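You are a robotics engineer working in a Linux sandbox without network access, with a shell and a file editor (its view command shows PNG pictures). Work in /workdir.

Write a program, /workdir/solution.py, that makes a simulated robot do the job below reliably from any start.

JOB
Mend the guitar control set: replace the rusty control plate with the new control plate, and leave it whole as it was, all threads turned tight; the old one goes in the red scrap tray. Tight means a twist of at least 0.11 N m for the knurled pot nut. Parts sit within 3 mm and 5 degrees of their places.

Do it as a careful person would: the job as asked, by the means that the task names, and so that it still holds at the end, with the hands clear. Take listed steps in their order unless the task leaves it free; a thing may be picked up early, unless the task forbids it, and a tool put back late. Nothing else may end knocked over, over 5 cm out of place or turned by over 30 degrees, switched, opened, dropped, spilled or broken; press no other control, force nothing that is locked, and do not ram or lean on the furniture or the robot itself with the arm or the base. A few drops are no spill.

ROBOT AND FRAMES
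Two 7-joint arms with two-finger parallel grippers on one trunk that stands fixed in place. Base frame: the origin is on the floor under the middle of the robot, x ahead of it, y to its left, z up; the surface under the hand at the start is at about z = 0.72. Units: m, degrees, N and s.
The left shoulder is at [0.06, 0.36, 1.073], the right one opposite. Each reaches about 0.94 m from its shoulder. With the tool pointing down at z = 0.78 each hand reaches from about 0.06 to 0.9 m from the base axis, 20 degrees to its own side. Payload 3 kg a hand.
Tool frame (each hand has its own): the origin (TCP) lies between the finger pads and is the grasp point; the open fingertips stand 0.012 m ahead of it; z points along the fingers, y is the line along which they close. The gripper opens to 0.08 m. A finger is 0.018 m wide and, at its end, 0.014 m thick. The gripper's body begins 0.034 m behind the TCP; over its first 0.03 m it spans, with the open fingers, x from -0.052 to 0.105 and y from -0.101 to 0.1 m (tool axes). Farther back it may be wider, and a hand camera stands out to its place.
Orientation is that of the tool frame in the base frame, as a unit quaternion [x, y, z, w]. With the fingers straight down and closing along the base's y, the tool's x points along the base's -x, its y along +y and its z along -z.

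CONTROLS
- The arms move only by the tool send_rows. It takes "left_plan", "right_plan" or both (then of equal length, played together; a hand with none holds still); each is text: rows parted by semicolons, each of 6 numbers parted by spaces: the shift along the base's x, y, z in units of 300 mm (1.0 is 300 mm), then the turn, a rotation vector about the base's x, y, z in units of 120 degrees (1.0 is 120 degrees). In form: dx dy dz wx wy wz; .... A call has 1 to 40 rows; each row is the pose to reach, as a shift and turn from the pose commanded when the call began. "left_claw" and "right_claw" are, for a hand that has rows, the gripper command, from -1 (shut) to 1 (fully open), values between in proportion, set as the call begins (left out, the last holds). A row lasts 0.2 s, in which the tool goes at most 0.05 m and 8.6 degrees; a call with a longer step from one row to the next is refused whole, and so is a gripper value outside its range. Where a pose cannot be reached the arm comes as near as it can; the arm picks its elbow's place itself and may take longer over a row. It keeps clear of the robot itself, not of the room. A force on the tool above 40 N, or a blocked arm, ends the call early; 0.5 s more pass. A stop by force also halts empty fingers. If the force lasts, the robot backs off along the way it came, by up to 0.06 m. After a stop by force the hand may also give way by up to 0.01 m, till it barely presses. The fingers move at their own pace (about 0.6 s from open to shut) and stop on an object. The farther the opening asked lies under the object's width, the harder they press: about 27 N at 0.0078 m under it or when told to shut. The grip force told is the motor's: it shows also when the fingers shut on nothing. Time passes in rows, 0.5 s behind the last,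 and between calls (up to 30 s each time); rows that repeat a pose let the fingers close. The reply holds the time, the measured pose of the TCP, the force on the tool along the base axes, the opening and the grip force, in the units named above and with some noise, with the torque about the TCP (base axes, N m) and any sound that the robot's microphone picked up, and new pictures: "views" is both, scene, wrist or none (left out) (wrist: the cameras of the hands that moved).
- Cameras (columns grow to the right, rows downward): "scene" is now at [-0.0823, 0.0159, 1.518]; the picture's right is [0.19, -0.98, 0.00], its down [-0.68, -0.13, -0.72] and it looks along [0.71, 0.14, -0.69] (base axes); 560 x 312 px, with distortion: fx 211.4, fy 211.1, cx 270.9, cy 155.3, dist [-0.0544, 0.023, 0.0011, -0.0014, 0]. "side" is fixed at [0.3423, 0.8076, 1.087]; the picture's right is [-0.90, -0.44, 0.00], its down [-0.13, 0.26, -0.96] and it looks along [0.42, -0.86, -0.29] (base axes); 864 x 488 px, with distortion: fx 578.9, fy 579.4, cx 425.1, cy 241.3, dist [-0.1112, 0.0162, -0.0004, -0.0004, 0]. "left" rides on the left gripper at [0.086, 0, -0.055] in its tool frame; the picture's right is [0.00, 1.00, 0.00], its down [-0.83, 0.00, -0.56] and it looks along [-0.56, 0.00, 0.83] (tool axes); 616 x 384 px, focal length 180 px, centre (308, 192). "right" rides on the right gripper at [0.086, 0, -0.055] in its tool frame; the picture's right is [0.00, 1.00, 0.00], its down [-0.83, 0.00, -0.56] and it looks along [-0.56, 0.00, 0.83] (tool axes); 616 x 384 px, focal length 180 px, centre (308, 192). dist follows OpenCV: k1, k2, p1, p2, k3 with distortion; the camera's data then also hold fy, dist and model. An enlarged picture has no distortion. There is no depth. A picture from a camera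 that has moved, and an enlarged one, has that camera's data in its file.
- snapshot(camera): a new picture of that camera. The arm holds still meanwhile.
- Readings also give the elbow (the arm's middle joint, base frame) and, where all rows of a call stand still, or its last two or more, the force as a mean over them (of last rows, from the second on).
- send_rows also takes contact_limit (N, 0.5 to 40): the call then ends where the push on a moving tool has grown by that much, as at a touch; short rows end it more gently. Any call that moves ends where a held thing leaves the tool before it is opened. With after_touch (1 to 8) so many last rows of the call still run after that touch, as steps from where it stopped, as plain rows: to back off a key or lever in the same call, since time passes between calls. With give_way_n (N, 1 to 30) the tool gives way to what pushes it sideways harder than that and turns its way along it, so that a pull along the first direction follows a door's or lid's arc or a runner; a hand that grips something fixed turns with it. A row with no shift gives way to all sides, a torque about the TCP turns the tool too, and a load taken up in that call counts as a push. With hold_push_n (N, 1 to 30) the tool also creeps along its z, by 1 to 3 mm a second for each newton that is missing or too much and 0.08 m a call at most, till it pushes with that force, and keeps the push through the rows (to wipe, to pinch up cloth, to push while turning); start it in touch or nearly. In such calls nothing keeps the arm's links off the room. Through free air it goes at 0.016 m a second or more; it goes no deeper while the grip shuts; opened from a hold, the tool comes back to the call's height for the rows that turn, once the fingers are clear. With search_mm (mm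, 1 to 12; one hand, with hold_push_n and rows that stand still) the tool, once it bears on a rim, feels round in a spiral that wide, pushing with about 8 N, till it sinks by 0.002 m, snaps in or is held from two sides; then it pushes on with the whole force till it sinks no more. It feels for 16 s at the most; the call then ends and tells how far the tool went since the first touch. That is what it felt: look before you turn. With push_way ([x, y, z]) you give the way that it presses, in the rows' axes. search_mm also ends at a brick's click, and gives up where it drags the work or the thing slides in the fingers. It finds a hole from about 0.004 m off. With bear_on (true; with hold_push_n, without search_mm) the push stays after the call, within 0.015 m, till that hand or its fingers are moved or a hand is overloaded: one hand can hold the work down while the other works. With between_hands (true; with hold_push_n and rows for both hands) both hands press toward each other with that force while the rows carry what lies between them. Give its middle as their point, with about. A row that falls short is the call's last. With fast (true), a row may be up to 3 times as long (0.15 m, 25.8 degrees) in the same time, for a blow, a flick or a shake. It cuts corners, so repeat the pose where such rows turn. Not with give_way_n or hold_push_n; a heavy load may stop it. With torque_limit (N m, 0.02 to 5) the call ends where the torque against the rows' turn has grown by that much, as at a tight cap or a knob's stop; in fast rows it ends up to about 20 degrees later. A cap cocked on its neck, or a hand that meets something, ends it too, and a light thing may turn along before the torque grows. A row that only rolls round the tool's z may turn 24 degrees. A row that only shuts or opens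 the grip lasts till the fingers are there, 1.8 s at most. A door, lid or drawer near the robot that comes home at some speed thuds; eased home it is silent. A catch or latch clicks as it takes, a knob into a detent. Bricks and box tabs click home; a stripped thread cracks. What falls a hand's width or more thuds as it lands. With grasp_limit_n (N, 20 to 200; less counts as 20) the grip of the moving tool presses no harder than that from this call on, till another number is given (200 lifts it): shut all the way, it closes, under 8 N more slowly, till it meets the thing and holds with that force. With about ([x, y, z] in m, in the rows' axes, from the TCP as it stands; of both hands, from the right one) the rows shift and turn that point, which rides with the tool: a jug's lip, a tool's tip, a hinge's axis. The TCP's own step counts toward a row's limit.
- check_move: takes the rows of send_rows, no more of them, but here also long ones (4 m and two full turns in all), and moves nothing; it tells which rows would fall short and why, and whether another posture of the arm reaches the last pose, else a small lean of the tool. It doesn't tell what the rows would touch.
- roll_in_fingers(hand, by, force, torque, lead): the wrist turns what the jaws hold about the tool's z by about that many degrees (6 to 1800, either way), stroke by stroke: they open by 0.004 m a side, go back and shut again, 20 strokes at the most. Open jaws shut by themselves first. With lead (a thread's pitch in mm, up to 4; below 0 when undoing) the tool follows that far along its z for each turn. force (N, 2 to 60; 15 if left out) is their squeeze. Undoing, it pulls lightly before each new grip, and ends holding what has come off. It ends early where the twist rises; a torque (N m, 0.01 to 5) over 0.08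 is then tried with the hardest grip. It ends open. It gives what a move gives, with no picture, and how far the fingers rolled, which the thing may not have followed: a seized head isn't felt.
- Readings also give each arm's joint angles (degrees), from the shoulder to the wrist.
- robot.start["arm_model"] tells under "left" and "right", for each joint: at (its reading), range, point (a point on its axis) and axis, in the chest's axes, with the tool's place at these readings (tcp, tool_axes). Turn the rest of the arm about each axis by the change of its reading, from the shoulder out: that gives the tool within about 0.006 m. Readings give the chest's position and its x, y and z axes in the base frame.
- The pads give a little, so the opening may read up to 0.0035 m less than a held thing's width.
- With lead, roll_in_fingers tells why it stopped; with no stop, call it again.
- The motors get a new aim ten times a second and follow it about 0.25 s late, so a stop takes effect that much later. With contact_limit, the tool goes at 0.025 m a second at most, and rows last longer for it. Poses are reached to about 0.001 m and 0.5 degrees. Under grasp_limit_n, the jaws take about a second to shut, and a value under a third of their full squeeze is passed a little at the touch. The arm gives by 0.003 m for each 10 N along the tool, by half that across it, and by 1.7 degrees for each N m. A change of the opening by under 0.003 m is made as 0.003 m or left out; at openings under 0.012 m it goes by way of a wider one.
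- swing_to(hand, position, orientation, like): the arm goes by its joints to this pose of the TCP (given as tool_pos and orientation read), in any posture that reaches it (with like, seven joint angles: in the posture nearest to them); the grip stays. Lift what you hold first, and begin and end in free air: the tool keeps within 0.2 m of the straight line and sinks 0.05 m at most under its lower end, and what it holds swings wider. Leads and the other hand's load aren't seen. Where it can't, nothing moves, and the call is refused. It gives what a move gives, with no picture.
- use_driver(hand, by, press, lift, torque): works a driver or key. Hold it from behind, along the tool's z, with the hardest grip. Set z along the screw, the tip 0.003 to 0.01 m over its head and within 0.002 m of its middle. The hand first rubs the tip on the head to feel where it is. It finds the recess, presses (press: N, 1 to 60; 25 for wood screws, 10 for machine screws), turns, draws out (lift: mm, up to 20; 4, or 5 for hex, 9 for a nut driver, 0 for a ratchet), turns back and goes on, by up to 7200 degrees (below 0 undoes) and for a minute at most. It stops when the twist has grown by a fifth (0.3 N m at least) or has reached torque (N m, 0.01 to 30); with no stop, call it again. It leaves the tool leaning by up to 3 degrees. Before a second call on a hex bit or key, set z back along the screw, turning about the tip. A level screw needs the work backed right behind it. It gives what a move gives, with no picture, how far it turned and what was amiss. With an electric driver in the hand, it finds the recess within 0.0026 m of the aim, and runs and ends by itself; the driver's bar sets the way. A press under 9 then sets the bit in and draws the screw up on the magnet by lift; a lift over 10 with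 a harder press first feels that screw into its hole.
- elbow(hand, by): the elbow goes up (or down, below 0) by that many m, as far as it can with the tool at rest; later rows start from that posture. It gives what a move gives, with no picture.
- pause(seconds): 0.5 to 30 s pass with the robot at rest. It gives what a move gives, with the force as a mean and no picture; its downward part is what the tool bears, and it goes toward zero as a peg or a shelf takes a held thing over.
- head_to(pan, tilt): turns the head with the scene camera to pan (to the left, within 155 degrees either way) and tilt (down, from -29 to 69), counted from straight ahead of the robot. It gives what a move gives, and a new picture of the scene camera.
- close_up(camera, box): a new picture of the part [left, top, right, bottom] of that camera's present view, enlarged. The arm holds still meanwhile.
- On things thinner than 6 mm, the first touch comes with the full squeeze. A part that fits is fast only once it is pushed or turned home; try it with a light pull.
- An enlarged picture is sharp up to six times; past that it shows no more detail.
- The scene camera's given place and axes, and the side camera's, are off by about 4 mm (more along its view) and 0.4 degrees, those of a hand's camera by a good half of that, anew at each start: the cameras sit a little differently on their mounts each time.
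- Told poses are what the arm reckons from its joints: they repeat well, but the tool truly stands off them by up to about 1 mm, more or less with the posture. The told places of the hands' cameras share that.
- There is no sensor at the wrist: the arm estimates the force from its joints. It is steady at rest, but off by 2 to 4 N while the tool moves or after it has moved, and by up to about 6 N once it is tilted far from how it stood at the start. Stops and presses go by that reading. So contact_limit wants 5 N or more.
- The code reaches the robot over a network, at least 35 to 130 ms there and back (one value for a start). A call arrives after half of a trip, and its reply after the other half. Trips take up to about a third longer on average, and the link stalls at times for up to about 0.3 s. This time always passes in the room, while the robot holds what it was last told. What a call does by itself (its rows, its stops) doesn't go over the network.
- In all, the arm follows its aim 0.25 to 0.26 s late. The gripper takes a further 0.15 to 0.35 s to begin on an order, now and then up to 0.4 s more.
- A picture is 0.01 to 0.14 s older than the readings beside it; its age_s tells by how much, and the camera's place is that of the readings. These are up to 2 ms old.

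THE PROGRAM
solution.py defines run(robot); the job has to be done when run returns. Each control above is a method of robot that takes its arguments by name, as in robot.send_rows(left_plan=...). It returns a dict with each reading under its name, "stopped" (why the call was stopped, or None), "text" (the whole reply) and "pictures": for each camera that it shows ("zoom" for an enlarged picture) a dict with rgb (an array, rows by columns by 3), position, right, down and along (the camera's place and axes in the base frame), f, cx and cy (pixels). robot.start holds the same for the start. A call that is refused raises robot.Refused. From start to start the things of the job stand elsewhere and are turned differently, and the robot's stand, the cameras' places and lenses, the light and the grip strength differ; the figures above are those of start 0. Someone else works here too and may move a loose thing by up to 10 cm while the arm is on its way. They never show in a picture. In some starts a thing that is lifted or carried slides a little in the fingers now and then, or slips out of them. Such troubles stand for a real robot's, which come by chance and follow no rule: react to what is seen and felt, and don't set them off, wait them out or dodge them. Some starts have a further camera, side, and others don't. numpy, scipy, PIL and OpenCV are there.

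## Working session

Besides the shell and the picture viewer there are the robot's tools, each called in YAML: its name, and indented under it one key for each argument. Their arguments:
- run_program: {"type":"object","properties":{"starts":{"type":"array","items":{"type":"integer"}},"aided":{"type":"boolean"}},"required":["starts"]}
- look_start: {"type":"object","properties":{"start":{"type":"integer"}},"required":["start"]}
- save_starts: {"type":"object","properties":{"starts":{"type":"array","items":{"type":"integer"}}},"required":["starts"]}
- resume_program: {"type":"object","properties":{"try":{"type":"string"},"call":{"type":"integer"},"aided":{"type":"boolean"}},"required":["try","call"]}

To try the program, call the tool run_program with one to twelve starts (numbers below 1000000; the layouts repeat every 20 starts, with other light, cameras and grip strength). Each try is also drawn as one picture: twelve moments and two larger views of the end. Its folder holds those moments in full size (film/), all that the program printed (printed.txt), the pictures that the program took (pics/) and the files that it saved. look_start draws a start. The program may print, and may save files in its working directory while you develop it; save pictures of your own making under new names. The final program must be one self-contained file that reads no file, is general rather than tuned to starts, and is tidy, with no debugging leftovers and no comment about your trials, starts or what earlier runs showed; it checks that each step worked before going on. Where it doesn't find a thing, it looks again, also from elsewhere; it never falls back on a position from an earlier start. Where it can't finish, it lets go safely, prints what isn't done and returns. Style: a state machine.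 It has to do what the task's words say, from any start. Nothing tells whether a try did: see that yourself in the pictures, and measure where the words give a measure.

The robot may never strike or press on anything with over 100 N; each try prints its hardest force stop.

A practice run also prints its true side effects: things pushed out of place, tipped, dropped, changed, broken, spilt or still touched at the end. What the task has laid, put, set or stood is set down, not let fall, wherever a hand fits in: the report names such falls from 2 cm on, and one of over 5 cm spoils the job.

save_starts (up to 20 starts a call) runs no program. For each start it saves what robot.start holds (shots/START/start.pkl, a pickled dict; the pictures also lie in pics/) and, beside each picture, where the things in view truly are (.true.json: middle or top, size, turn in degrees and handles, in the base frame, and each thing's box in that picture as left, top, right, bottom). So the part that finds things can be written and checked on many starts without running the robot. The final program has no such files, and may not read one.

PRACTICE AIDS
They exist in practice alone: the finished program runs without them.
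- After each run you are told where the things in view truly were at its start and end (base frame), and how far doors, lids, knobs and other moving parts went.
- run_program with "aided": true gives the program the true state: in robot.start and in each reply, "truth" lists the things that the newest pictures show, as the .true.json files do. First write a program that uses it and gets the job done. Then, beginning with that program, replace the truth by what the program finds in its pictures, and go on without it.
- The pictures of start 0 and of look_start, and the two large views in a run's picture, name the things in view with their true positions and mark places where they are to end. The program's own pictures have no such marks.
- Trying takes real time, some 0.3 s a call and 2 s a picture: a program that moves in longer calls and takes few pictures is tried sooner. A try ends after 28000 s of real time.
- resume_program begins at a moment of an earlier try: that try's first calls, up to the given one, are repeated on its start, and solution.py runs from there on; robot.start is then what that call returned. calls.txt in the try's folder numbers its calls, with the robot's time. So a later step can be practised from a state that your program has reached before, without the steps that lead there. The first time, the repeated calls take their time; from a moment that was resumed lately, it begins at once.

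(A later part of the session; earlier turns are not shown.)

```bash
cd /workdir/dev/src; cat a_head.py b_vision.py
```

```text
"""Replace the rusty plate of a guitar control set.

A state machine pulls the two knobs, undoes the two nuts, lays the old plate in the scrap tray, fits the new plate,
tightens the nuts and pushes the knobs home. Things are found by fitting their outlines to the hand cameras' pictures.

Lengths are in metres and angles in degrees. A pose is (x, y, z, roll, pitch, yaw) in the base frame. A hand's heading
is the level direction in which its camera looks; the fingers close across it.
"""
from collections import Counter, namedtuple
from contextlib import suppress
from enum import Enum

import cv2
import numpy as np
from scipy.spatial.transform import Rotation, Slerp

MM = 0.001
UP = np.array([0.0, 0.0, 1.0])
TABLE_Z = 0.72
BOARD_Z = TABLE_Z + 9 * MM
CLEAR_Z = BOARD_Z + 0.097
CELL = 2 * MM
FREE_BEHIND, PLATE_LANE = 0.135, 0.11

FINGERS_DOWN = Rotation.from_quat([0, 1, 0, 0])
CAMERA_PLACE = np.array([0.086, 0.0, -0.055])
CAMERA_AXES = np.array([[0, 1, 0], [-0.8268, 0, -0.5625], [-0.5625, 0, 0.8268]])
CAMERA_FOCAL, CAMERA_HALF = 180.0, np.array([308, 192])
FINGERTIP, PLAY = 12.5 * MM, 10 * MM
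WRIST_BACK, WRIST_EASE, WRIST_REACH, MISS_EFFORT = 0.21, 0.45, 0.79, 300

POTS = (58 * MM, 4 * MM)
PLATE_SEAT, NUT_SEAT, THREAD_TOP, KNOB_SEAT, SHAFT_TOP = 41 * MM, 43 * MM, 48 * MM, 51 * MM, 64 * MM
BASE_TOP, BUSH_WIDTH, KNOB_RADIUS, KNOB_HEIGHT, TRAY_FLOOR = 10.55 * MM, 9.5 * MM, 9.7 * MM, 19.8 * MM, 4 * MM
LEAD, NUT_HEIGHT, NUT_FREE = 0.8 * MM / 360, 6 * MM, THREAD_TOP - NUT_SEAT + 2 * MM
STROKE, THREAD_STROKES = 270.0, 8
NUT_SQUEEZE, KNOB_PUSH = 36, 26


# ---------------------------------------------------------------- geometry

def wrap(angle, period=360.0):
    return (angle + period / 2) % period - period / 2


def direction(angle):
    return np.array([np.cos(np.radians(angle)), np.sin(np.radians(angle)), 0.0])


def bearing(vector):
    return float(np.degrees(np.arctan2(vector[1], vector[0])))


def apart(a, b):
    """Level distance between two points."""
    return float(np.hypot(a[0] - b[0], a[1] - b[1]))


def yawed(angle):
    return Rotation.from_euler("z", angle, degrees=True)


def turn_of(pose):
    return Rotation.from_euler("xyz", pose[3:], degrees=True)


def pose_of(position, turn):
    return np.r_[position, turn.as_euler("xyz", degrees=True)]


def tilt(pose):
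    return float(np.degrees(np.arccos(np.clip(turn_of(pose).apply(UP)[2], -1, 1))))


def angle_between(a, b):
    return float(np.degrees((turn_of(a) * turn_of(b).inv()).magnitude()))


def level_pose(position, yaw=0.0):
    return np.r_[position[:3], 0.0, 0.0, yaw]


def hand_pose(position, heading, lean=0.0):
    """Fingers down; a lean tips the wrist toward the heading."""
    return pose_of(position, yawed(heading) * FINGERS_DOWN * Rotation.from_euler("y", lean, degrees=True))


def raised(pose, height):
    return pose + [0, 0, height, 0, 0, 0]


def compose(outer, inner):
    return pose_of(point_on(outer, *inner[:3]), turn_of(outer) * turn_of(inner))


def inverse(pose):
    back = turn_of(pose).inv()
    return pose_of(-back.apply(pose[:3]), back)


def point_on(pose, along=0.0, across=0.0, height=0.0):
    return pose[:3] + turn_of(pose).apply([along, across, height])


# ---------------------------------------------------------------- shapes
# A shape is a list of (kind, vertices), nearest the camera first. A "solid" shows its silhouette and hides what
# follows, a "cover" only hides, a "loop" is a closed edge, and a "face" is a loop that shows only from the side on
# which it runs anticlockwise. The builders take millimetres.

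def ring(radius, z, along=0.0, corners=32):
    angles = np.linspace(0, 2 * np.pi, corners, endpoint=False)
    return np.c_[along + radius * np.cos(angles), radius * np.sin(angles), np.full(corners, z)] * MM


def lathe(*profile):
    return np.vstack([ring(radius, z) for radius, z in profile])


def rectangle(length, width, z, along=0.0):
    return np.array([[along + x * length / 2, y * width / 2, z] for x, y in ((1, 1), (-1, 1), (-1, -1), (1, -1))]) * MM


def block(length, width, bottom, top, bevel=0.0):
    return np.vstack([rectangle(length, width, bottom), rectangle(length, width, top - bevel),
                      rectangle(length - 2 * bevel, width - 2 * bevel, top)])


def hull(points):
    return points[cv2.convexHull(points[:, :2].astype(np.float32), returnPoints=False)[:, 0]]


def shifted(shape, along=0.0, height=0.0):
    return [(kind, vertices + [along, 0, height]) for kind, vertices in shape]


def placed(shape, pose):
    turn = turn_of(pose).as_matrix()
    return [(kind, vertices @ turn.T + pose[:3]) for kind, vertices in shape]


def fingers(opening):
    """What the gripper hides, in the tool frame."""
    half = opening / MM / 2
    sections = ((-0.5, 15, 9.7, 12.5), (-0.5, 15, 9.7, -8), (3, 28, 12, -30), (0, 30, 12, -46))
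    covers = [np.array([[x * depth, side * (half + y), z] for inner, outer, depth, z in pair
                        for x in (-1, 1) for y in (inner, outer)]) * MM
              for side in (-1, 1) for pair in zip(sections, sections[1:])]
    return [("cover", vertices) for vertices in covers + [block(50, 200, -50, -38)]]


def gripper_points(opening):
    """Points all through the fingers, the gripper's body and the wrist, in the tool frame."""
    half = opening / MM / 2
    boxes = (np.mgrid[-9:9:4j, half:half + 14:3j, -8:10:3j], np.mgrid[-12:12:4j, half:half + 28:5j, -34:-20:2j],
             np.mgrid[-52:105:24j, 0:101:15j, -64:-34:4j], np.mgrid[-55:55:14j, 0:55:7j, -200:-64:14j])
    points = np.vstack([box.reshape(3, -1).T for box in boxes]) * MM
    return np.vstack([points, points * [1, -1, 1]])


PLATE_RIM = hull(np.vstack([ring(18.8, 2, 62.05, 48), ring(12.8, 2, -68.1, 48)]))
PLATE_CUTS = [ring(5.05, 2, 58), ring(5.05, 2, 4), rectangle(27.9, 5, 2, -48.2)]
PLATE = [("loop", cut) for cut in PLATE_CUTS] + [("solid", np.vstack([PLATE_RIM, PLATE_RIM - 2 * MM * UP]))]
KNOB = [("solid", lathe((9.7, 0), (9.7, 11.8), (9.0, 15.2), (7.1, 17.9), (4.9, 19.3), (2.6, 19.8)))]
NUT_FACES = [("face", ring(radius, z)[::way]) for radius in (5.2, 7.8) for z, way in ((6, 1), (0, -1))]
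NUT = NUT_FACES + [("solid", lathe((7.8, 0), (7.8, 6)))]
SHAFT = [("loop", ring(2.15, 64)), ("solid", lathe((3, 50), (3, 63.2), (2.15, 64)))]
BUSH = [("solid", lathe((4.75, 43), (4.75, 50)))]
STAND = [("cover", block(170, 32, 9, 41)), ("solid", block(189.3, 78.9, 0, 10.55, 0.4))]
TRAY = [("loop", rectangle(194, 94, 21)), ("solid", block(199.4, 99.4, 0, 20.6))]
TRAY_WALLS = [("cover", block(*size, 0, 21) + way * MM * np.array(place))
              for size, place in (((200, 3), (0, 48.5, 0)), ((3, 100), (98.5, 0, 0))) for way in (-1, 1)]
LEVER = [("cover", block(28, 6, 41, 62) - [48.2 * MM, 0, 0])]
BOARD = [("cover", block(210, 580, -9, 0) + [10 * MM, 0, 0])]
UNSURVEYED = [("cover", block(120, 640, 0, 300) + [260 * MM, 0, 0])]
RIBS = [("cover", block(8, 24, -9, 0) + [along * MM, 0, 0]) for along in (-55, 55)]

# What a search looks for: level outlines, and weights on log red, green and blue that tell the thing from the bench.
Look = namedtuple("Look", "outlines tint cell yaw_period")
HOLDER_LOOK = Look([rectangle(190, 80, 9), PLATE_RIM + PLATE_SEAT * UP], (-1, 0, 0.3), 2.5 * MM, 360)
TRAY_LOOK = Look([rectangle(198, 98, 20)], (1, -1, 0), 2.5 * MM, 180)
NEW_LOOK = Look([PLATE_RIM], (-1, 0, 1), 2 * MM, 360)
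RUSTY_LOOK = Look([PLATE_RIM], (1, -1.4, 0), 2 * MM, 360)
KNOB_LOOK = Look([ring(11, 10)], (-0.5, 0, 0), 1.5 * MM, 1)
NUT_LOOK = Look([ring(7.8, 5), ring(5.2, 6)], (0, 0, -1), 0.7 * MM, 1)


# ---------------------------------------------------------------- vision

class View:
    """A hand camera's picture with the pose of the hand that took it."""

    def __init__(self, picture, hand, opening, mount):
        self.image = cv2.GaussianBlur(np.asarray(picture["rgb"], np.float32)[..., :3], (0, 0), 0.8)
        self.focal, self.centre = picture["f"], np.array([picture["cx"], picture["cy"]]) - 0.5
        self.hand = hand
        self.set_mount(mount)
        self.open_sight = np.ones(self.image.shape[:2], np.uint8)
        self.block_out(fingers(opening), hand)

    def block_out(self, shape, pose):
        for _, vertices in placed(shape, pose):
            hide(self.open_sight, self.project(vertices))

    def set_mount(self, mount):
        """The mount is the camera's shift and rotation vector from its nominal place, in the tool frame."""
        self.eye = point_on(self.hand, *(CAMERA_PLACE + mount[:3]))
        self.axes = CAMERA_AXES @ (turn_of(self.hand) * Rotation.from_rotvec(mount[3:], degrees=True)).as_matrix().T

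    def project(self, points):
        seen = (points - self.eye) @ self.axes.T
        return self.focal * seen[..., :2] / np.maximum(seen[..., 2:], 1e-3) + self.centre

    def same_sight(self, pose, z):
        """The pose, shifted along its line of sight to the height z."""
        return np.r_[self.eye + (pose[:3] - self.eye) * (z - self.eye[2]) / (pose[2] - self.eye[2]), pose[3:]]

    def colours(self, pixels):
        pixels = pixels.astype(np.float32)
        return cv2.remap(self.image, pixels[..., 0], pixels[..., 1], cv2.INTER_LINEAR, borderMode=cv2.BORDER_REPLICATE)

    def shows(self, pixels, sight=None):
        sight = self.open_sight if sight is None else sight
        inner = np.clip(pixels, 3, np.array(sight.shape[::-1]) - 4)
        index = inner.round().astype(int)
        return (inner == pixels).all(-1) & (sight[index[..., 1], index[..., 0]] > 0)

    def overhead(self, grid, z):
        """The picture laid on the level plane at z, and where it is valid."""
        pixels = self.project(np.dstack([grid, np.full(grid.shape[:2], z)]))
        valid = cv2.erode(self.shows(pixels).astype(np.uint8), np.ones((3, 3), np.uint8))
        return self.colours(pixels), valid.astype(np.float32)


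def hide(sight, pixels):
    outline = cv2.convexHull(np.clip(pixels, -5000, 5000).round().astype(np.int32))
    cv2.fillConvexPoly(sight, outline, 0)
    cv2.polylines(sight, [outline], True, 0, 4)


def stations(line, spacing):
    """Even steps along a line: their segments, shares of those, and normals."""
    steps = np.diff(line, axis=0)
    lengths = np.linalg.norm(steps, axis=1) + 1e-9
    run = np.r_[0, np.cumsum(lengths)]
    marks = np.arange(min(spacing, run[-1]) / 2, min(run[-1], 2000 * spacing), spacing)
    segment = np.clip(np.searchsorted(run, marks) - 1, 0, len(steps) - 1)
    normals = steps[segment][:, ::-1] * [1, -1] / lengths[segment, None]
    return segment, ((marks - run[segment]) / lengths[segment])[:, None], normals


def visible_edges(view, shape, pose):
    """Points on the edges that the view should show, in the shape's frame, and their normals in the picture."""
    sight, points, normals = view.open_sight.copy(), [], []
    for (kind, own), (_, vertices) in zip(shape, placed(shape, pose)):
        pixels, order, opaque = view.project(vertices), np.arange(len(own)), kind in ("solid", "cover")
        if kind == "face" and cv2.contourArea(pixels.astype(np.float32), oriented=True) > 0:
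            continue
        if opaque:
            order = cv2.convexHull(pixels.astype(np.float32), returnPoints=False)[:, 0]
        if kind != "cover":
            order = np.r_[order, order[0]]
            segment, share, across = stations(pixels[order], 4.0)
            spots = own[order[segment]] * (1 - share) + own[order[segment + 1]] * share
            shown = view.shows(view.project(pose[:3] + turn_of(pose).apply(spots)), sight)
            points.append(spots[shown])
            normals.append(across[shown])
        if opaque:
            hide(sight, pixels)
    return np.vstack(points), np.vstack(normals)


def nearest_edges(view, pixels, normals, reach):
    """How far along each normal the picture has an edge, and how clear that edge is."""
    if not len(pixels):
        return np.zeros(0), np.zeros(0)
    offsets = np.arange(-reach - 1.5, reach + 1.6, 0.5)
    colours = view.colours(pixels[:, None] + normals[:, None] * offsets[None, :, None])
    slope = np.linalg.norm(colours[:, 4:] - colours[:, :-4], axis=2)
    contrast = slope / (np.linalg.norm(colours[:, 2:-2], axis=2) + 60)
    before, here, after, offsets = slope[:, :-2], slope[:, 1:-1], slope[:, 2:], offsets[3:-3]
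    merit = np.minimum(contrast[:, 1:-1], 0.25) ** 0.7 * (here >= before) * (here > after)
    best = np.arange(len(pixels)), (merit * np.exp(-(offsets / reach) ** 2)).argmax(1)
    fine = 0.25 * (before - after)[best] / np.minimum((before - 2 * here + after)[best], -1e-6)
    found = merit[best] > 0
    return found * (offsets[best[1]] + fine), found * np.clip(contrast[:, 1:-1][best] / 0.12, 0, 1)


def fit(views, shape, pose, spread, reaches=(12, 8, 6, 4, 3, 2, 2), mount=None):
    """Moves a pose, within its spread, till the shape's edges lie on the pictures' edges.

    Returns the pose and the share of the edges that the pictures confirm. A mount that is given is fitted too,
    in place.
    """
    first = np.r_[pose, [] if mount is None else mount]
    spread = np.r_[spread, [] if mount is None else [3 * MM] * 3 + [0.4] * 3]
    state, free = first.copy(), np.flatnonzero(spread)

    def pixels_at(values, edges):
        for view in views if mount is not None else ():
            view.set_mount(values[6:])
        turn = turn_of(values[:6]).as_matrix()
        return [view.project(points @ turn.T + values[:3]) for view, (points, _) in zip(views, edges)]

    for reach in reaches:
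        edges = [visible_edges(view, shape, state[:6]) for view in views]
        normals = np.vstack([across for _, across in edges])
        if len(normals) < 15:
            return np.array(pose, float), 0.0
        pixels = pixels_at(state, edges)
        misses, clarity = np.hstack([nearest_edges(view, spots, across, reach)
                                     for view, spots, (_, across) in zip(views, pixels, edges)])
        nudged = [np.vstack(pixels_at(state + nudge, edges)) for nudge in 1e-3 * np.diag(spread)[free]]
        slopes = np.array([((spots - np.vstack(pixels)) * normals).sum(1) / 1e-3 for spots in nudged]).T
        step, strayed = np.zeros(len(free)), (state - first)[free] / spread[free]
        for softness in (reach / 2, reach / 3, reach / 4, reach / 4):
            weights = clarity / (1 + ((misses - slopes @ step) / max(softness, 0.6)) ** 2) ** 2 / 4
            step = np.linalg.solve(slopes.T @ (slopes * weights[:, None]) + np.eye(len(free)),
                                   slopes.T @ (weights * misses) - strayed)
        state[free] += step * spread[free]
        pixels_at(state, edges)
    if mount is not None:
        mount[:] = state[6:]
    return state[:6], float(np.mean(clarity * (abs(misses - slopes @ step) < 1.2)))


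def best_fit(views, shape, guesses, spread):
    """The best fit from several guesses; the first one stands unless another is clearly better."""
    results = [fit(views, shape, guess, spread) for guess in guesses]
    best = max(results, key=lambda result: result[1])
    return best if best[1] > results[0][1] + 0.03 else results[0]


def level_grid(centre, radius, cell):
    steps = np.arange(-radius, radius + cell / 2, cell)
    return np.dstack(np.meshgrid(centre[0] + steps, centre[1] + steps))


def level_maps(views, grid, z):
    """The views' mean log colours on a level plane, their edges (as doubled directions), and what they show."""
    logs, edges, count = 0.0, 0.0, 0.0
    for view in views:
        colours, valid = view.overhead(grid, z)
        colours, valid = np.log(colours + 20), valid[..., None]
        down, across = np.gradient(colours, axis=(0, 1))
        xx, yy, xy = (across ** 2).sum(2), (down ** 2).sum(2), (across * down).sum(2)
        edges = edges + np.dstack([xx - yy, 2 * xy]) / (xx + yy + 0.008)[..., None] * valid
        logs, count = logs + colours * valid, count + valid
    share = 1 / np.maximum(count, 1)
    return logs * share, cv2.GaussianBlur(edges * share, (0, 0), 1.0), np.minimum(count[..., 0], 1)


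def stencils(outline, yaw, cell):
    """The edges of an outline that is turned by yaw, the area within it and a band round it."""
    size = int(np.linalg.norm(outline[:, :2], axis=1).max() / cell) + 6
    line = yawed(yaw).apply(np.vstack([outline, outline[0]]))[:, :2] / cell + size
    segment, share, normals = stations(line, 0.5)
    column, row = (line[segment] * (1 - share) + line[segment + 1] * share).round().astype(int).T
    edges = np.zeros((2 * size + 1, 2 * size + 1, 2), np.float32)
    np.add.at(edges, (row, column), np.c_[normals[:, 0] ** 2 - normals[:, 1] ** 2, 2 * normals.prod(1)])
    area = cv2.fillConvexPoly(np.zeros(edges.shape[:2], np.float32), line.round().astype(np.int32), 1.0)
    band = cv2.dilate(area, np.ones((9, 9), np.uint8)) - cv2.dilate(area, np.ones((3, 3), np.uint8))
    return edges / len(segment), area / area.sum(), band / band.sum()


def overlap(field, stencil):
    return cv2.filter2D(field.astype(np.float32), -1, stencil, borderType=cv2.BORDER_CONSTANT)


def candidates(views, look, centre, radius, count=3):
    """The likeliest level poses, at the centre's height, of a thing with that look, each with its merit."""
    grid = level_grid(centre, radius, look.cell)
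    maps = [level_maps(views, grid, centre[2] + outline[0, 2]) for outline in look.outlines]
    logs, _, shown = maps[0]
    tint = logs @ look.tint
    tint = (tint - np.median(tint[shown > 0])) * shown if shown.any() else shown
    merit, best_yaw = np.full(shown.shape, -1.0), np.zeros(shown.shape)
    for yaw in range(0, look.yaw_period, 5):
        edges, areas, bands = zip(*(stencils(outline, yaw, look.cell) for outline in look.outlines))
        match = sum(overlap(field[..., k], stencil[..., k])
                    for (_, field, _), stencil in zip(maps, edges) for k in (0, 1)) / len(maps)
        match += 0.4 * np.tanh(overlap(tint, areas[0] - bands[0]) / 0.5)
        best_yaw[match > merit] = wrap(yaw)
        merit = np.maximum(merit, match)
    found = []
    for _ in range(count):
        index = np.unravel_index(merit.argmax(), merit.shape)
        found.append((level_pose(np.r_[grid[index], centre[2]], best_yaw[index]), float(merit[index])))
        merit[np.linalg.norm(grid - grid[index], axis=2) < 14 * look.cell] = -1.0
    return found


def edge_distances(view):
    """For each of twelve directions, how far every pixel is from an edge that faces that way."""
    logs = 100 * np.log(view.image + 20)
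    across, down = (cv2.Sobel(logs, cv2.CV_32F, *order) for order in ((1, 0), (0, 1)))
    edges = cv2.Canny(across.astype(np.int16), down.astype(np.int16), 25, 50, L2gradient=True) * view.open_sight > 0
    doubled = np.arctan2(2 * (across * down).sum(2), (across ** 2 - down ** 2).sum(2))
    blanks = [~edges | (np.cos(doubled - way * np.pi / 6) < 0.82) for way in range(12)]
    return np.array([cv2.distanceTransform(blank.astype(np.uint8), cv2.DIST_L2, 3) for blank in blanks])


def fallen_plate_poses(views, last, scatter, ground):
    """Likely poses of a plate that lies anyhow near its last pose, above the heights that ground() gives.

    Random poses climb toward the pictures' edges, and the best ones are kept.
    """
    spots, ahead = [], []
    for outline, spacing in [(PLATE_RIM, 11.4 * MM)] + [(cut, 10 * MM) for cut in PLATE_CUTS]:
        line = np.vstack([outline, outline[0]])
        segment, share, normals = stations(line[:, :2], spacing)
        spots.append(line[segment] * (1 - share) + line[segment + 1] * share)
        ahead.append(spots[-1] + MM * np.cross(UP, np.c_[normals, np.zeros(len(normals))]))
    spots, ahead, maps = np.vstack(spots), np.vstack(ahead), [edge_distances(view) for view in views]
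    weights, on_rim = np.where(abs(spots[:, 0]) > 66 * MM, 3, 1), (abs(spots[:, 1]) > 6 * MM)

    def score(poses, reach):
        turns = Rotation.from_euler("xyz", poses[:, 3:], degrees=True).as_matrix().transpose(0, 2, 1)
        points = poses[:, None, :3] + spots @ turns
        total = -1.0 * len(views) * (ground(points) > points[..., 2] + reach / 2 * MM) @ on_rim
        for view, distances in zip(views, maps):
            pixels = view.project(points)
            along = view.project(poses[:, None, :3] + ahead @ turns) - pixels
            way = np.round(np.arctan2(along[..., 0], -along[..., 1]) * 12 / np.pi).astype(int) % 12
            index = np.clip(pixels, 0, np.array(distances.shape[:0:-1]) - 1).round().astype(int)
            total += np.maximum(1 - distances[way, index[..., 1], index[..., 0]] / reach, 0) @ weights
        return total

    random = np.random.default_rng(0)
    poses = random.normal([*last[:2], 0, 0, 0, last[5]], [scatter, scatter, 0, 32, 8, scatter / MM], (50000, 6))
    poses[:, 2] = random.uniform(TABLE_Z, BOARD_Z + SHAFT_TOP + 5 * MM, len(poses))
    for reach, keep in ((12, 600), (9, 300), (7, 150), (5, 80), (4, 40)):
        poses = poses[np.argsort(-score(poses, reach))[:keep]]
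        for _ in range(3):
            steps = random.normal(0, np.array([4 * MM] * 3 + [14, 4, 4]) * (reach - 2) / 10, (12, keep, 6))
            trials = np.concatenate([[poses], poses + steps])
            trials[..., 3] = np.clip(trials[..., 3], -90, 90)
            poses = trials[score(trials.reshape(-1, 6), reach).reshape(-1, keep).argmax(0), np.arange(keep)]
    return poses[np.argsort(-score(poses, 3))]
```

```bash
cd /workdir/dev/src; cat c_arm.py d_bench.py
```

```text
# ---------------------------------------------------------------- motion

class Setback(Exception):
    """A step went wrong; another attempt may mend it."""


class Miss(Setback):
    """The arm fell short of a pose."""


class Arm:
    """One arm with its gripper and camera. Moves are planned from the measured pose."""

    def __init__(self, robot, name):
        self.robot, self.name = robot, name
        self.side = 1 if name == "left" else -1
        self.shoulder = np.array([0.06, 0.36 * self.side, 1.073])
        self.home = hand_pose([0.42, 0.45 * self.side, 1.0], 0)
        self.mount, self.calibrated, self.snaps, self.misses = np.zeros(6), False, 0, []
        self.pose = self.opening = self.squeeze = self.load = None
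        self.read(robot.start)

    def read(self, reply):
        self.pose = pose_of(reply[f"{self.name}_tool_pos"], Rotation.from_quat(reply[f"{self.name}_orientation"]))
        self.opening, self.squeeze = reply[f"{self.name}_width"], reply[f"{self.name}_grip_force"]
        self.load = -reply[f"{self.name}_force"][2]
        self.snaps += "snap" in reply["text"]
        return reply

    @property
    def gripping(self):
        return self.squeeze > 5 and self.opening > 1.2 * MM

    def neutral(self, position):
        """The heading that puts the last joint in the middle of its range."""
        return bearing(position[:3] - self.shoulder) - 54 * self.side

    def heading(self, pose):
        return self.neutral(pose) + wrap(bearing(turn_of(pose).apply([-1, 0, 0])) - self.neutral(pose))

    def stretch(self, pose):
        return apart(point_on(pose, height=-WRIST_BACK), self.shoulder)

    def effort(self, pose):
        """How awkward a pose is for the arm: infinite out of its reach, and great near a pose that it has missed."""
        stretch, swing = self.stretch(pose), abs(self.heading(pose) - self.neutral(pose))
        if stretch > WRIST_REACH or swing > 155:
            return np.inf
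        misses = sum(apart(pose, miss) < 0.06 and angle_between(pose, miss) < 40 for miss in self.misses)
        crossing = max(-self.side * pose[1] - 0.12, 0)
        return 10 * abs(stretch - WRIST_EASE) + swing / 50 + 300 * crossing + MISS_EFFORT * misses

    def drawn_in(self, pose):
        """The pose, shifted toward the shoulder as far as is needed to reach it."""
        excess = max(self.stretch(pose) - WRIST_REACH + 0.01, 0)
        return pose + np.r_[excess * direction(bearing(self.shoulder - pose[:3])), 0, 0, 0]

    def play(self, rows, opening=None, **limits):
        """Runs rows of shifts and rotation vectors; tells whether the call was stopped."""
        scaled = np.asarray(rows, float) / ([0.3] * 3 + [120] * 3)
        order = {f"{self.name}_plan": "; ".join(" ".join(f"{value:.6f}" for value in row) for row in scaled)}
        if opening is not None:
            order[f"{self.name}_claw"] = float(np.clip(opening / 0.04 - 1, -1, 1))
        return bool(self.read(self.robot.send_rows(**order, **limits))["stopped"])

    def rest(self, opening=None, **limits):
        self.play([np.zeros(6)], opening, **limits)

    def move(self, goal, pace=0.04, **options):
        """Goes straight to a pose through free air, turning the way that the last joint allows."""
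        first, last = self.heading(self.pose), self.heading(goal)
        ends = yawed(-first) * turn_of(self.pose), yawed(-last) * turn_of(goal)
        tilts = Slerp([0, 1], Rotation.from_quat([end.as_quat() for end in ends]))
        angle = abs(last - first) + np.degrees((ends[1] * ends[0].inv()).magnitude())
        shift = goal[:3] - self.pose[:3]
        count = int(np.ceil(max(np.linalg.norm(shift) / pace, angle / 8, 1)))
        shares = np.arange(1, min(count, 21) + 1) / count
        turns = [yawed(first + share * (last - first)) * tilts(share) * turn_of(self.pose).inv() for share in shares]
        rows = [np.r_[share * shift, turn.as_rotvec(degrees=True)] for share, turn in zip(shares, turns)]
        intended = self.pose[:3] + rows[-1][:3]
        if self.play(rows + rows[-1:] * 2, **options):
            raise Setback(f"the {self.name} hand was stopped on its way")
        if np.linalg.norm(self.pose[:3] - intended) > 6 * MM:
            self.misses.append(goal)
            raise Miss(f"the {self.name} hand fell short of its aim")
        if count > len(rows):
            self.move(goal, pace, **options)

    def settle(self, goal, tolerance=0.5 * MM):
        for _ in range(2):
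            if np.linalg.norm(goal[:3] - self.pose[:3]) > tolerance:
                self.move(goal)

    def travel(self, goal):
        """Goes to a pose by way of a height that clears the work."""
        if apart(goal, self.pose) > 8 * MM or angle_between(goal, self.pose) > 5:
            self.rise_to(CLEAR_Z)
            self.move(raised(goal, max(CLEAR_Z - goal[2], 0)), 0.025 if self.gripping else 0.04)
        self.approach(goal)

    def approach(self, goal):
        """Goes straight to a pose near the work, ready to stop at a touch."""
        if np.linalg.norm(goal[:3] - self.pose[:3]) > 2 * MM:
            self.move(goal, 0.025, contact_limit=12)

    def rise_to(self, z):
        if self.pose[2] < z - 2 * MM:
            self.move(raised(self.pose, z - self.pose[2]), 0.02)

    def lift(self, height, pace=4 * MM, **limits):
        """Shifts up, or down if the height is negative; tells whether the call was stopped."""
        count = int(np.ceil(abs(height) / pace))
        return self.play(np.outer(np.arange(1, count + 1) / count, [0, 0, height, 0, 0, 0]), **limits)

    def hoist(self, height, pace=4 * MM):
        """Lifts what the fingers hold; tells whether it came free, and puts it back if it did not."""
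        before = self.pose[2]
        self.lift(height, pace, contact_limit=20)
        if self.gripping and self.load > 7:
            self.lift(before - self.pose[2], contact_limit=20)
            return False
        return True

    def feel(self, depth, force=5):
        """Creeps down; tells whether it touched something."""
        return self.lift(-depth, 1 * MM, contact_limit=force)

    def descend(self, goal):
        """Goes down to a pose below, where nothing should be met."""
        self.settle(raised(goal, self.pose[2] - goal[2]))
        self.move(goal, 5 * MM, contact_limit=9)

    def roll(self, angle, rise=0.0):
        """Turns about the upright fingers."""
        count = max(int(np.ceil(abs(angle) / 23)), 1)
        if self.play(np.outer(np.arange(1, count + 1) / count, [0, 0, rise, 0, 0, angle])):
            raise Setback(f"the {self.name} hand was stopped as it turned")

    def slips_round(self):
        """Turns clockwise in short steps; tells whether the fingers ride over the corners of what they hold."""
        openings = []
        for step in range(14):
            self.roll(-10)
            openings.append(self.opening)
            if step > 4 and np.ptp(openings) > 0.65 * MM and openings[-1] - openings[-2] > 0.2 * MM:
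                return True
        return False

    def yields_to_pull(self):
        """Pulls lightly at what the fingers hold; tells whether it comes along."""
        before = self.pose[2]
        self.lift(2 * MM)
        if self.pose[2] - before > 1.2 * MM:
            return True
        self.lift(-2 * MM)
        return False

    def look(self, target, zoom):
        """An enlarged picture round a point."""
        seen = CAMERA_AXES @ (compose(inverse(self.pose), level_pose(target))[:3] - CAMERA_PLACE)
        half = CAMERA_HALF / zoom
        middle = np.clip(CAMERA_HALF + CAMERA_FOCAL * seen[:2] / max(seen[2], 0.01), half, 2 * CAMERA_HALF - half)
        box = [int(round(value)) for value in np.r_[middle - half, middle + half]]
        picture = self.robot.close_up(camera=self.name, box=box)["pictures"]["zoom"]
        return View(picture, self.pose, self.opening, self.mount)

    def withdraw(self):
        self.rise_to(CLEAR_Z + 0.05)
        self.move(self.home, opening=0.08)

    def unwind(self):
        """Backs off up and to its own side, and swings home by its joints into a posture like its first."""
        shift = np.clip(self.home - self.pose, -0.15, 0.15) * [0, 1, 1, 0, 0, 0]
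        self.play(np.outer(np.arange(1, 11) / 10, shift), contact_limit=12)
        self.read(self.robot.swing_to(hand=self.name, position=self.home[:3].tolist(),
                                      orientation=turn_of(self.home).as_quat().tolist(),
                                      like=list(self.robot.start[f"{self.name}_joint angles"])))


# ---------------------------------------------------------------- the things

State = Enum("State", "SURVEY FIND PULL_KNOB UNDO_NUT PICK_UP PARK DRAG_PLATE SCRAP_PLATE CHECK_TRAY FIT_PLATE "
                      "START_NUT TIGHTEN_NUT FIT_KNOB PRESS_KNOB INSPECT RECOVER GIVE_UP END")
Status = Enum("Status", "FAST SEATED HELD LOOSE SCRAPPED")


class Thing:
    """Something on the bench. Its pose is that of the middle of its underside.

    The pictures have to confirm least_share of its edges where it is expected, and sure_share where it is sought.
    """
    zoom, least_share, sure_share = 1.5, 0.35, 0.45
    spread = search_spread = (4 * MM, 4 * MM, 0, 0, 0, 3)
    levels = (BOARD_Z, TABLE_Z)
    fitted = False

    def __init__(self, name, look):
        self.name, self.look = name, look
        self.pose, self.lost = None, False

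    @property
    def bulk(self):
        """The shape that the hand has to keep clear of."""
        return self.shape

    def postures(self, pose):
        """The ways in which it may lie where a search puts it."""
        return [pose + [0, 0, 0, 0, 0, way] for way in (0, 180)]


class Tray(Thing):
    shape, bulk, zoom = TRAY, TRAY_WALLS, 1.4


class Holder(Thing):
    zoom, least_share, sure_share = 2, 0.55, 0.62

    def __init__(self, knobs, nuts, plates):
        super().__init__("holder", HOLDER_LOOK)
        self.pots, self.plates = list(zip(knobs, nuts)), plates

    @property
    def shape(self):
        shape = []
        for knob, nut in self.pots:
            shape += placed(KNOB, knob.seat) if knob.fitted else shifted(SHAFT, knob.seat[0])
            shape += placed(NUT, nut.seat) if nut.fitted else shifted(BUSH, nut.seat[0])
        for plate in self.plates:
            shape += placed(PLATE, plate.seat) if plate.fitted else []
        return shape + STAND

    @property
    def bulk(self):
        return self.shape + LEVER

    @property
    def facing(self):
        """The heading square to the holder that looks away from the robot."""
        return wrap(self.pose[5] + 90, 180)

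    def depth(self, places):
        """How far places lie behind the holder."""
        return (places[..., :2] - self.pose[:2]) @ direction(self.facing)[:2]


class Part(Thing):
    """A thing that has a seat on the holder.

    One that is askew is to be put down and taken anew; one that is hemmed in has kept the fingers from gripping it.
    """
    levels = (BOARD_Z, TABLE_Z, BOARD_Z + TRAY_FLOOR, BOARD_Z + BASE_TOP, BOARD_Z + NUT_SEAT)
    zoom, least_share, sure_share = 2.5, 0.52, 0.62
    lean_limit, lean_range = 3, (-20, 38)
    bores, slides = (0,), [(drop, 0) for drop in (0, 3, 6, 9, 12, -3, -6)]
    grip_spread = (0.5 * MM, 0.5 * MM, 3 * MM, 0, 0, 0)

    def __init__(self, name, look, seat, status=Status.FAST):
        super().__init__(name, look)
        self.seat, self.status = level_pose(seat), status
        self.in_hand, self.askew, self.hemmed_in = None, False, False

    @property
    def fitted(self):
        return self.status in (Status.FAST, Status.SEATED)

    @property
    def lean(self):
        """The lean of the hand that keeps the held part upright."""
        up = turn_of(self.in_hand).apply(UP)
        return float(np.degrees(np.arctan2(up[0], -up[2])))

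    @property
    def righting_lean(self):
        """The lean that brings the held part as near upright as the hand can; none if it is quite overturned."""
        return float(np.clip(self.lean, *self.lean_range)) if abs(self.lean) < 160 else 0.0

    def fills(self, opening):
        """Whether fingers that are shut to this opening can be holding the part."""
        return abs(opening - self.width) < max(2.5 * MM, self.width / 8)

    def at_rest(self, z):
        """The pose in which it comes to rest on that level after it was let go."""
        return level_pose(np.r_[self.pose[:2], z], self.pose[5])

    def grips(self, pose, heading):
        """Poses of the hand that take the part at that pose, each with its drawback."""
        return [(abs(turn) / 10 + 2 * abs(lean) + 4 * abs(shift),
                 hand_pose(pose[:3] + self.handle + shift * MM * direction(heading + turn), heading + turn, lean))
                for turn in range(-165, 181, 15) for lean in (0, -10, -20, 10, 20, 30) for shift in (0, -5, 5)]


class Knob(Part):
    shape, width, handle, perches = KNOB, 18.5 * MM, 14 * MM * UP, (0.5 * MM,)
    search_spread = spread = (4 * MM, 4 * MM, 0, 0, 0, 15)
    take_off, put_on, fasten = State.PULL_KNOB, State.FIT_KNOB, State.PRESS_KNOB

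    def postures(self, pose):
        middle = pose[:3] + KNOB_RADIUS * UP
        return [pose] + [np.r_[middle - KNOB_HEIGHT / 2 * direction(yaw - 90), 90, 0, yaw] for yaw in range(0, 360, 30)]

    def grips(self, pose, heading):
        if tilt(pose) < 45:
            return super().grips(pose, heading)
        place, dome = point_on(pose, height=8 * MM) + 6 * MM * UP, bearing(turn_of(pose).apply(UP))
        return [(abs(wrap(way - heading)) / 10, hand_pose(place, way, lean))
                for way, lean in zip((dome + 180, dome), self.lean_range)]


class Nut(Part):
    """A nut takes its thread only with its top up. An overturned one is stood on edge and then laid over."""
    shape, width, handle, perches = NUT, 14.4 * MM, 13.2 * MM * UP, (THREAD_TOP - NUT_SEAT, 7 * MM)
    search_spread = spread = Knob.spread
    lean_range = (-30, 50)
    take_off, put_on, fasten = State.UNDO_NUT, State.START_NUT, State.TIGHTEN_NUT

    def posture(self, place, roll, yaw=0.0):
        """The pose in which it rests on a place, rolled by 0, 90 or 180 degrees."""
        middle = place[:3] + (self.width if roll == 90 else NUT_HEIGHT) / 2 * UP
        return compose(np.r_[middle, roll, 0, yaw], level_pose(-NUT_HEIGHT / 2 * UP))

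    def postures(self, pose):
        return [pose] + [self.posture(pose, 90, yaw) for yaw in range(0, 180, 30)]

    def at_rest(self, z):
        middle, top = point_on(self.pose, height=NUT_HEIGHT / 2), bearing(turn_of(self.pose).apply(UP))
        roll = 90 if abs(tilt(self.pose) - 90) < 22 else 180 * (tilt(self.pose) > 90)
        return self.posture(np.r_[middle[:2], z], roll, top + 90)

    def grips(self, pose, heading):
        middle, top = point_on(pose, height=NUT_HEIGHT / 2), bearing(turn_of(pose).apply(UP))
        back, ahead = self.lean_range

        def hand(way, lean, across):
            return compose(hand_pose(middle, way, lean), level_pose([across * MM, 0, -11.3 * MM]))

        if tilt(pose) < 45:
            return super().grips(pose, heading)
        if tilt(pose) > 135:
            return [(abs(turn) / 3, hand(heading + turn, ahead, 6.5)) for turn in range(-165, 181, 15)]
        return [(abs(wrap(way - heading)) / 10 + abs(lean - best) + 4 * abs(shift), hand(way, lean, 1.5 + shift))
                for way, best in ((top, ahead), (top + 180, back)) for lean in (back, -5, 25, ahead)
                for shift in (0, -5, 5)]


class Plate(Part):
    shape, width, handle, perches = PLATE, 32.9 * MM, np.array([POTS[1], 0, 7.6 * MM]), (0, 4 * MM, 9 * MM)
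    zoom, lean_limit = 1.5, 25
    bores, slides = POTS, [(drop, pitch) for drop in (0, 3) for pitch in (0, -7, 7)]
    search_spread, grip_spread = (4 * MM, 4 * MM, 4 * MM, 3, 3, 3), (3 * MM, 3 * MM, 3 * MM, 2, 3, 3)
    take_off, put_on = State.PICK_UP, State.FIT_PLATE

    @property
    def rolled(self):
        return abs(self.pose[3]) > 9

    def grips(self, pose, heading):
        unrolled = pose * [1, 1, 1, 0, 1, 1]
        return [(abs(lean) + 2 * abs(shift), compose(unrolled, hand_pose(self.handle + [shift * MM, 0, 0], way, lean)))
                for way in (0, 180) for lean in range(-16, 17, 2) for shift in (0, -14, 14, -28, 28)]

    def touches(self):
        """Poses of the hand that have the shut fingertips on the plate's face, each with its drawback."""
        spots = [(abs(along) / 2 + 2 * abs(across), point_on(self.pose, along * MM, across * MM, 2 * MM))
                 for along in (0, -25, 25, 50) for across in (0, -8, 8)]
        return [(drawback + abs(lean), hand_pose(spot + FINGERTIP * UP, self.pose[5] + way, lean))
                for drawback, spot in spots for way in range(0, 360, 45) for lean in (0, -15, 15, 30)]


class Bench:
    """What is known of the things, the board that they stand on and the rack on which the new plate lay."""

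    def __init__(self):
        pots = list(zip(("outer", "middle"), POTS))
        self.knobs = [Knob(f"{name} knob", KNOB_LOOK, [along, 0, KNOB_SEAT]) for name, along in pots]
        self.nuts = [Nut(f"{name} nut", NUT_LOOK, [along, 0, NUT_SEAT]) for name, along in pots]
        self.old = Plate("rusty plate", RUSTY_LOOK, [0, 0, PLATE_SEAT])
        self.new = Plate("new plate", NEW_LOOK, [0, 0, PLATE_SEAT], Status.LOOSE)
        self.holder = Holder(self.knobs, self.nuts, [self.old, self.new])
        self.tray = Tray("scrap tray", TRAY_LOOK)
        self.parts = self.knobs + self.nuts + [self.old, self.new]
        self.things = [self.holder, self.tray] + self.parts
        self.board = self.rack = None

    @property
    def held(self):
        return next((part for part in self.parts if part.status is Status.HELD), None)

    def seat(self, part):
        return compose(self.holder.pose, part.seat)

    def where(self, thing):
        return self.seat(thing) if thing.fitted else thing.pose

    def goals(self, part):
        """The poses at which the part may end."""
        if part is self.old:
            return [compose(self.tray.pose, level_pose(TRAY_FLOOR * UP, way)) for way in (0, 180)]
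        return [self.seat(part) + [0, 0, 0, 0, 0, way] for way in ((0,) if part is self.new else (0, 120, 240))]

    def others(self, thing):
        """The other things that stand in known places."""
        return [other for other in self.things
                if other not in (thing, self.held) and not other.lost and self.where(other) is not None]

    def lies_on_holder(self, part):
        if part.status is not Status.LOOSE:
            return False
        return all(abs(compose(inverse(self.holder.pose), part.pose)[:2]) < (0.11, 0.05))

    def in_tray(self, plate):
        """Whether all of a plate lies within the tray's walls."""
        place = compose(inverse(self.tray.pose), plate.pose)
        return place[2] < 12 * MM and np.all(abs(placed(PLATE, place)[-1][1][:, :2]) < (0.1, 0.05))

    def undone(self):
        return ([] if self.old.status is Status.SCRAPPED else [self.old]) + [
            part for part in [self.new] + self.nuts + self.knobs if part.status is not Status.FAST]


class Relief:
    """The height of what stands round a part at some pose, bare and with a margin at its sides."""

    def __init__(self, bench, part, pose):
        self.corner = pose[:2] - 0.32
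        self.floor = placed(part.shape, pose)[-1][1][:, 2].min() + 2.5 * MM
        self.bare = np.full((640, 640), TABLE_Z, np.float32)
        bodies = placed(BOARD + UNSURVEYED, bench.board) + placed(RIBS, bench.rack)
        bodies += [body for other in bench.others(part) for body in placed(other.bulk, bench.where(other))]
        for _, vertices in sorted(bodies, key=lambda body: body[1][:, 2].max()):
            outline = cv2.convexHull(((vertices[:, :2] - self.corner) / MM).round().astype(np.int32))
            cv2.fillConvexPoly(self.bare, outline, float(vertices[:, 2].max()))
        self.padded = cv2.dilate(self.bare, cv2.getStructuringElement(cv2.MORPH_ELLIPSE, (9, 9)))

    def heights(self, points, padded=False):
        index = np.clip(((points[..., :2] - self.corner) / MM).round().astype(int), 0, len(self.bare) - 1)
        return (self.padded if padded else self.bare)[index[..., 1], index[..., 0]]

    def clashes(self, points, pose):
        """How badly a body at that pose runs into things: a point inside them counts 1, a point near them less."""
        points = pose[:3] + turn_of(pose).apply(points)
        z = np.maximum(points[:, 2], self.floor)
        return np.sum(self.heights(points) > z) + np.sum(self.heights(points, padded=True) > z) / 20
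```

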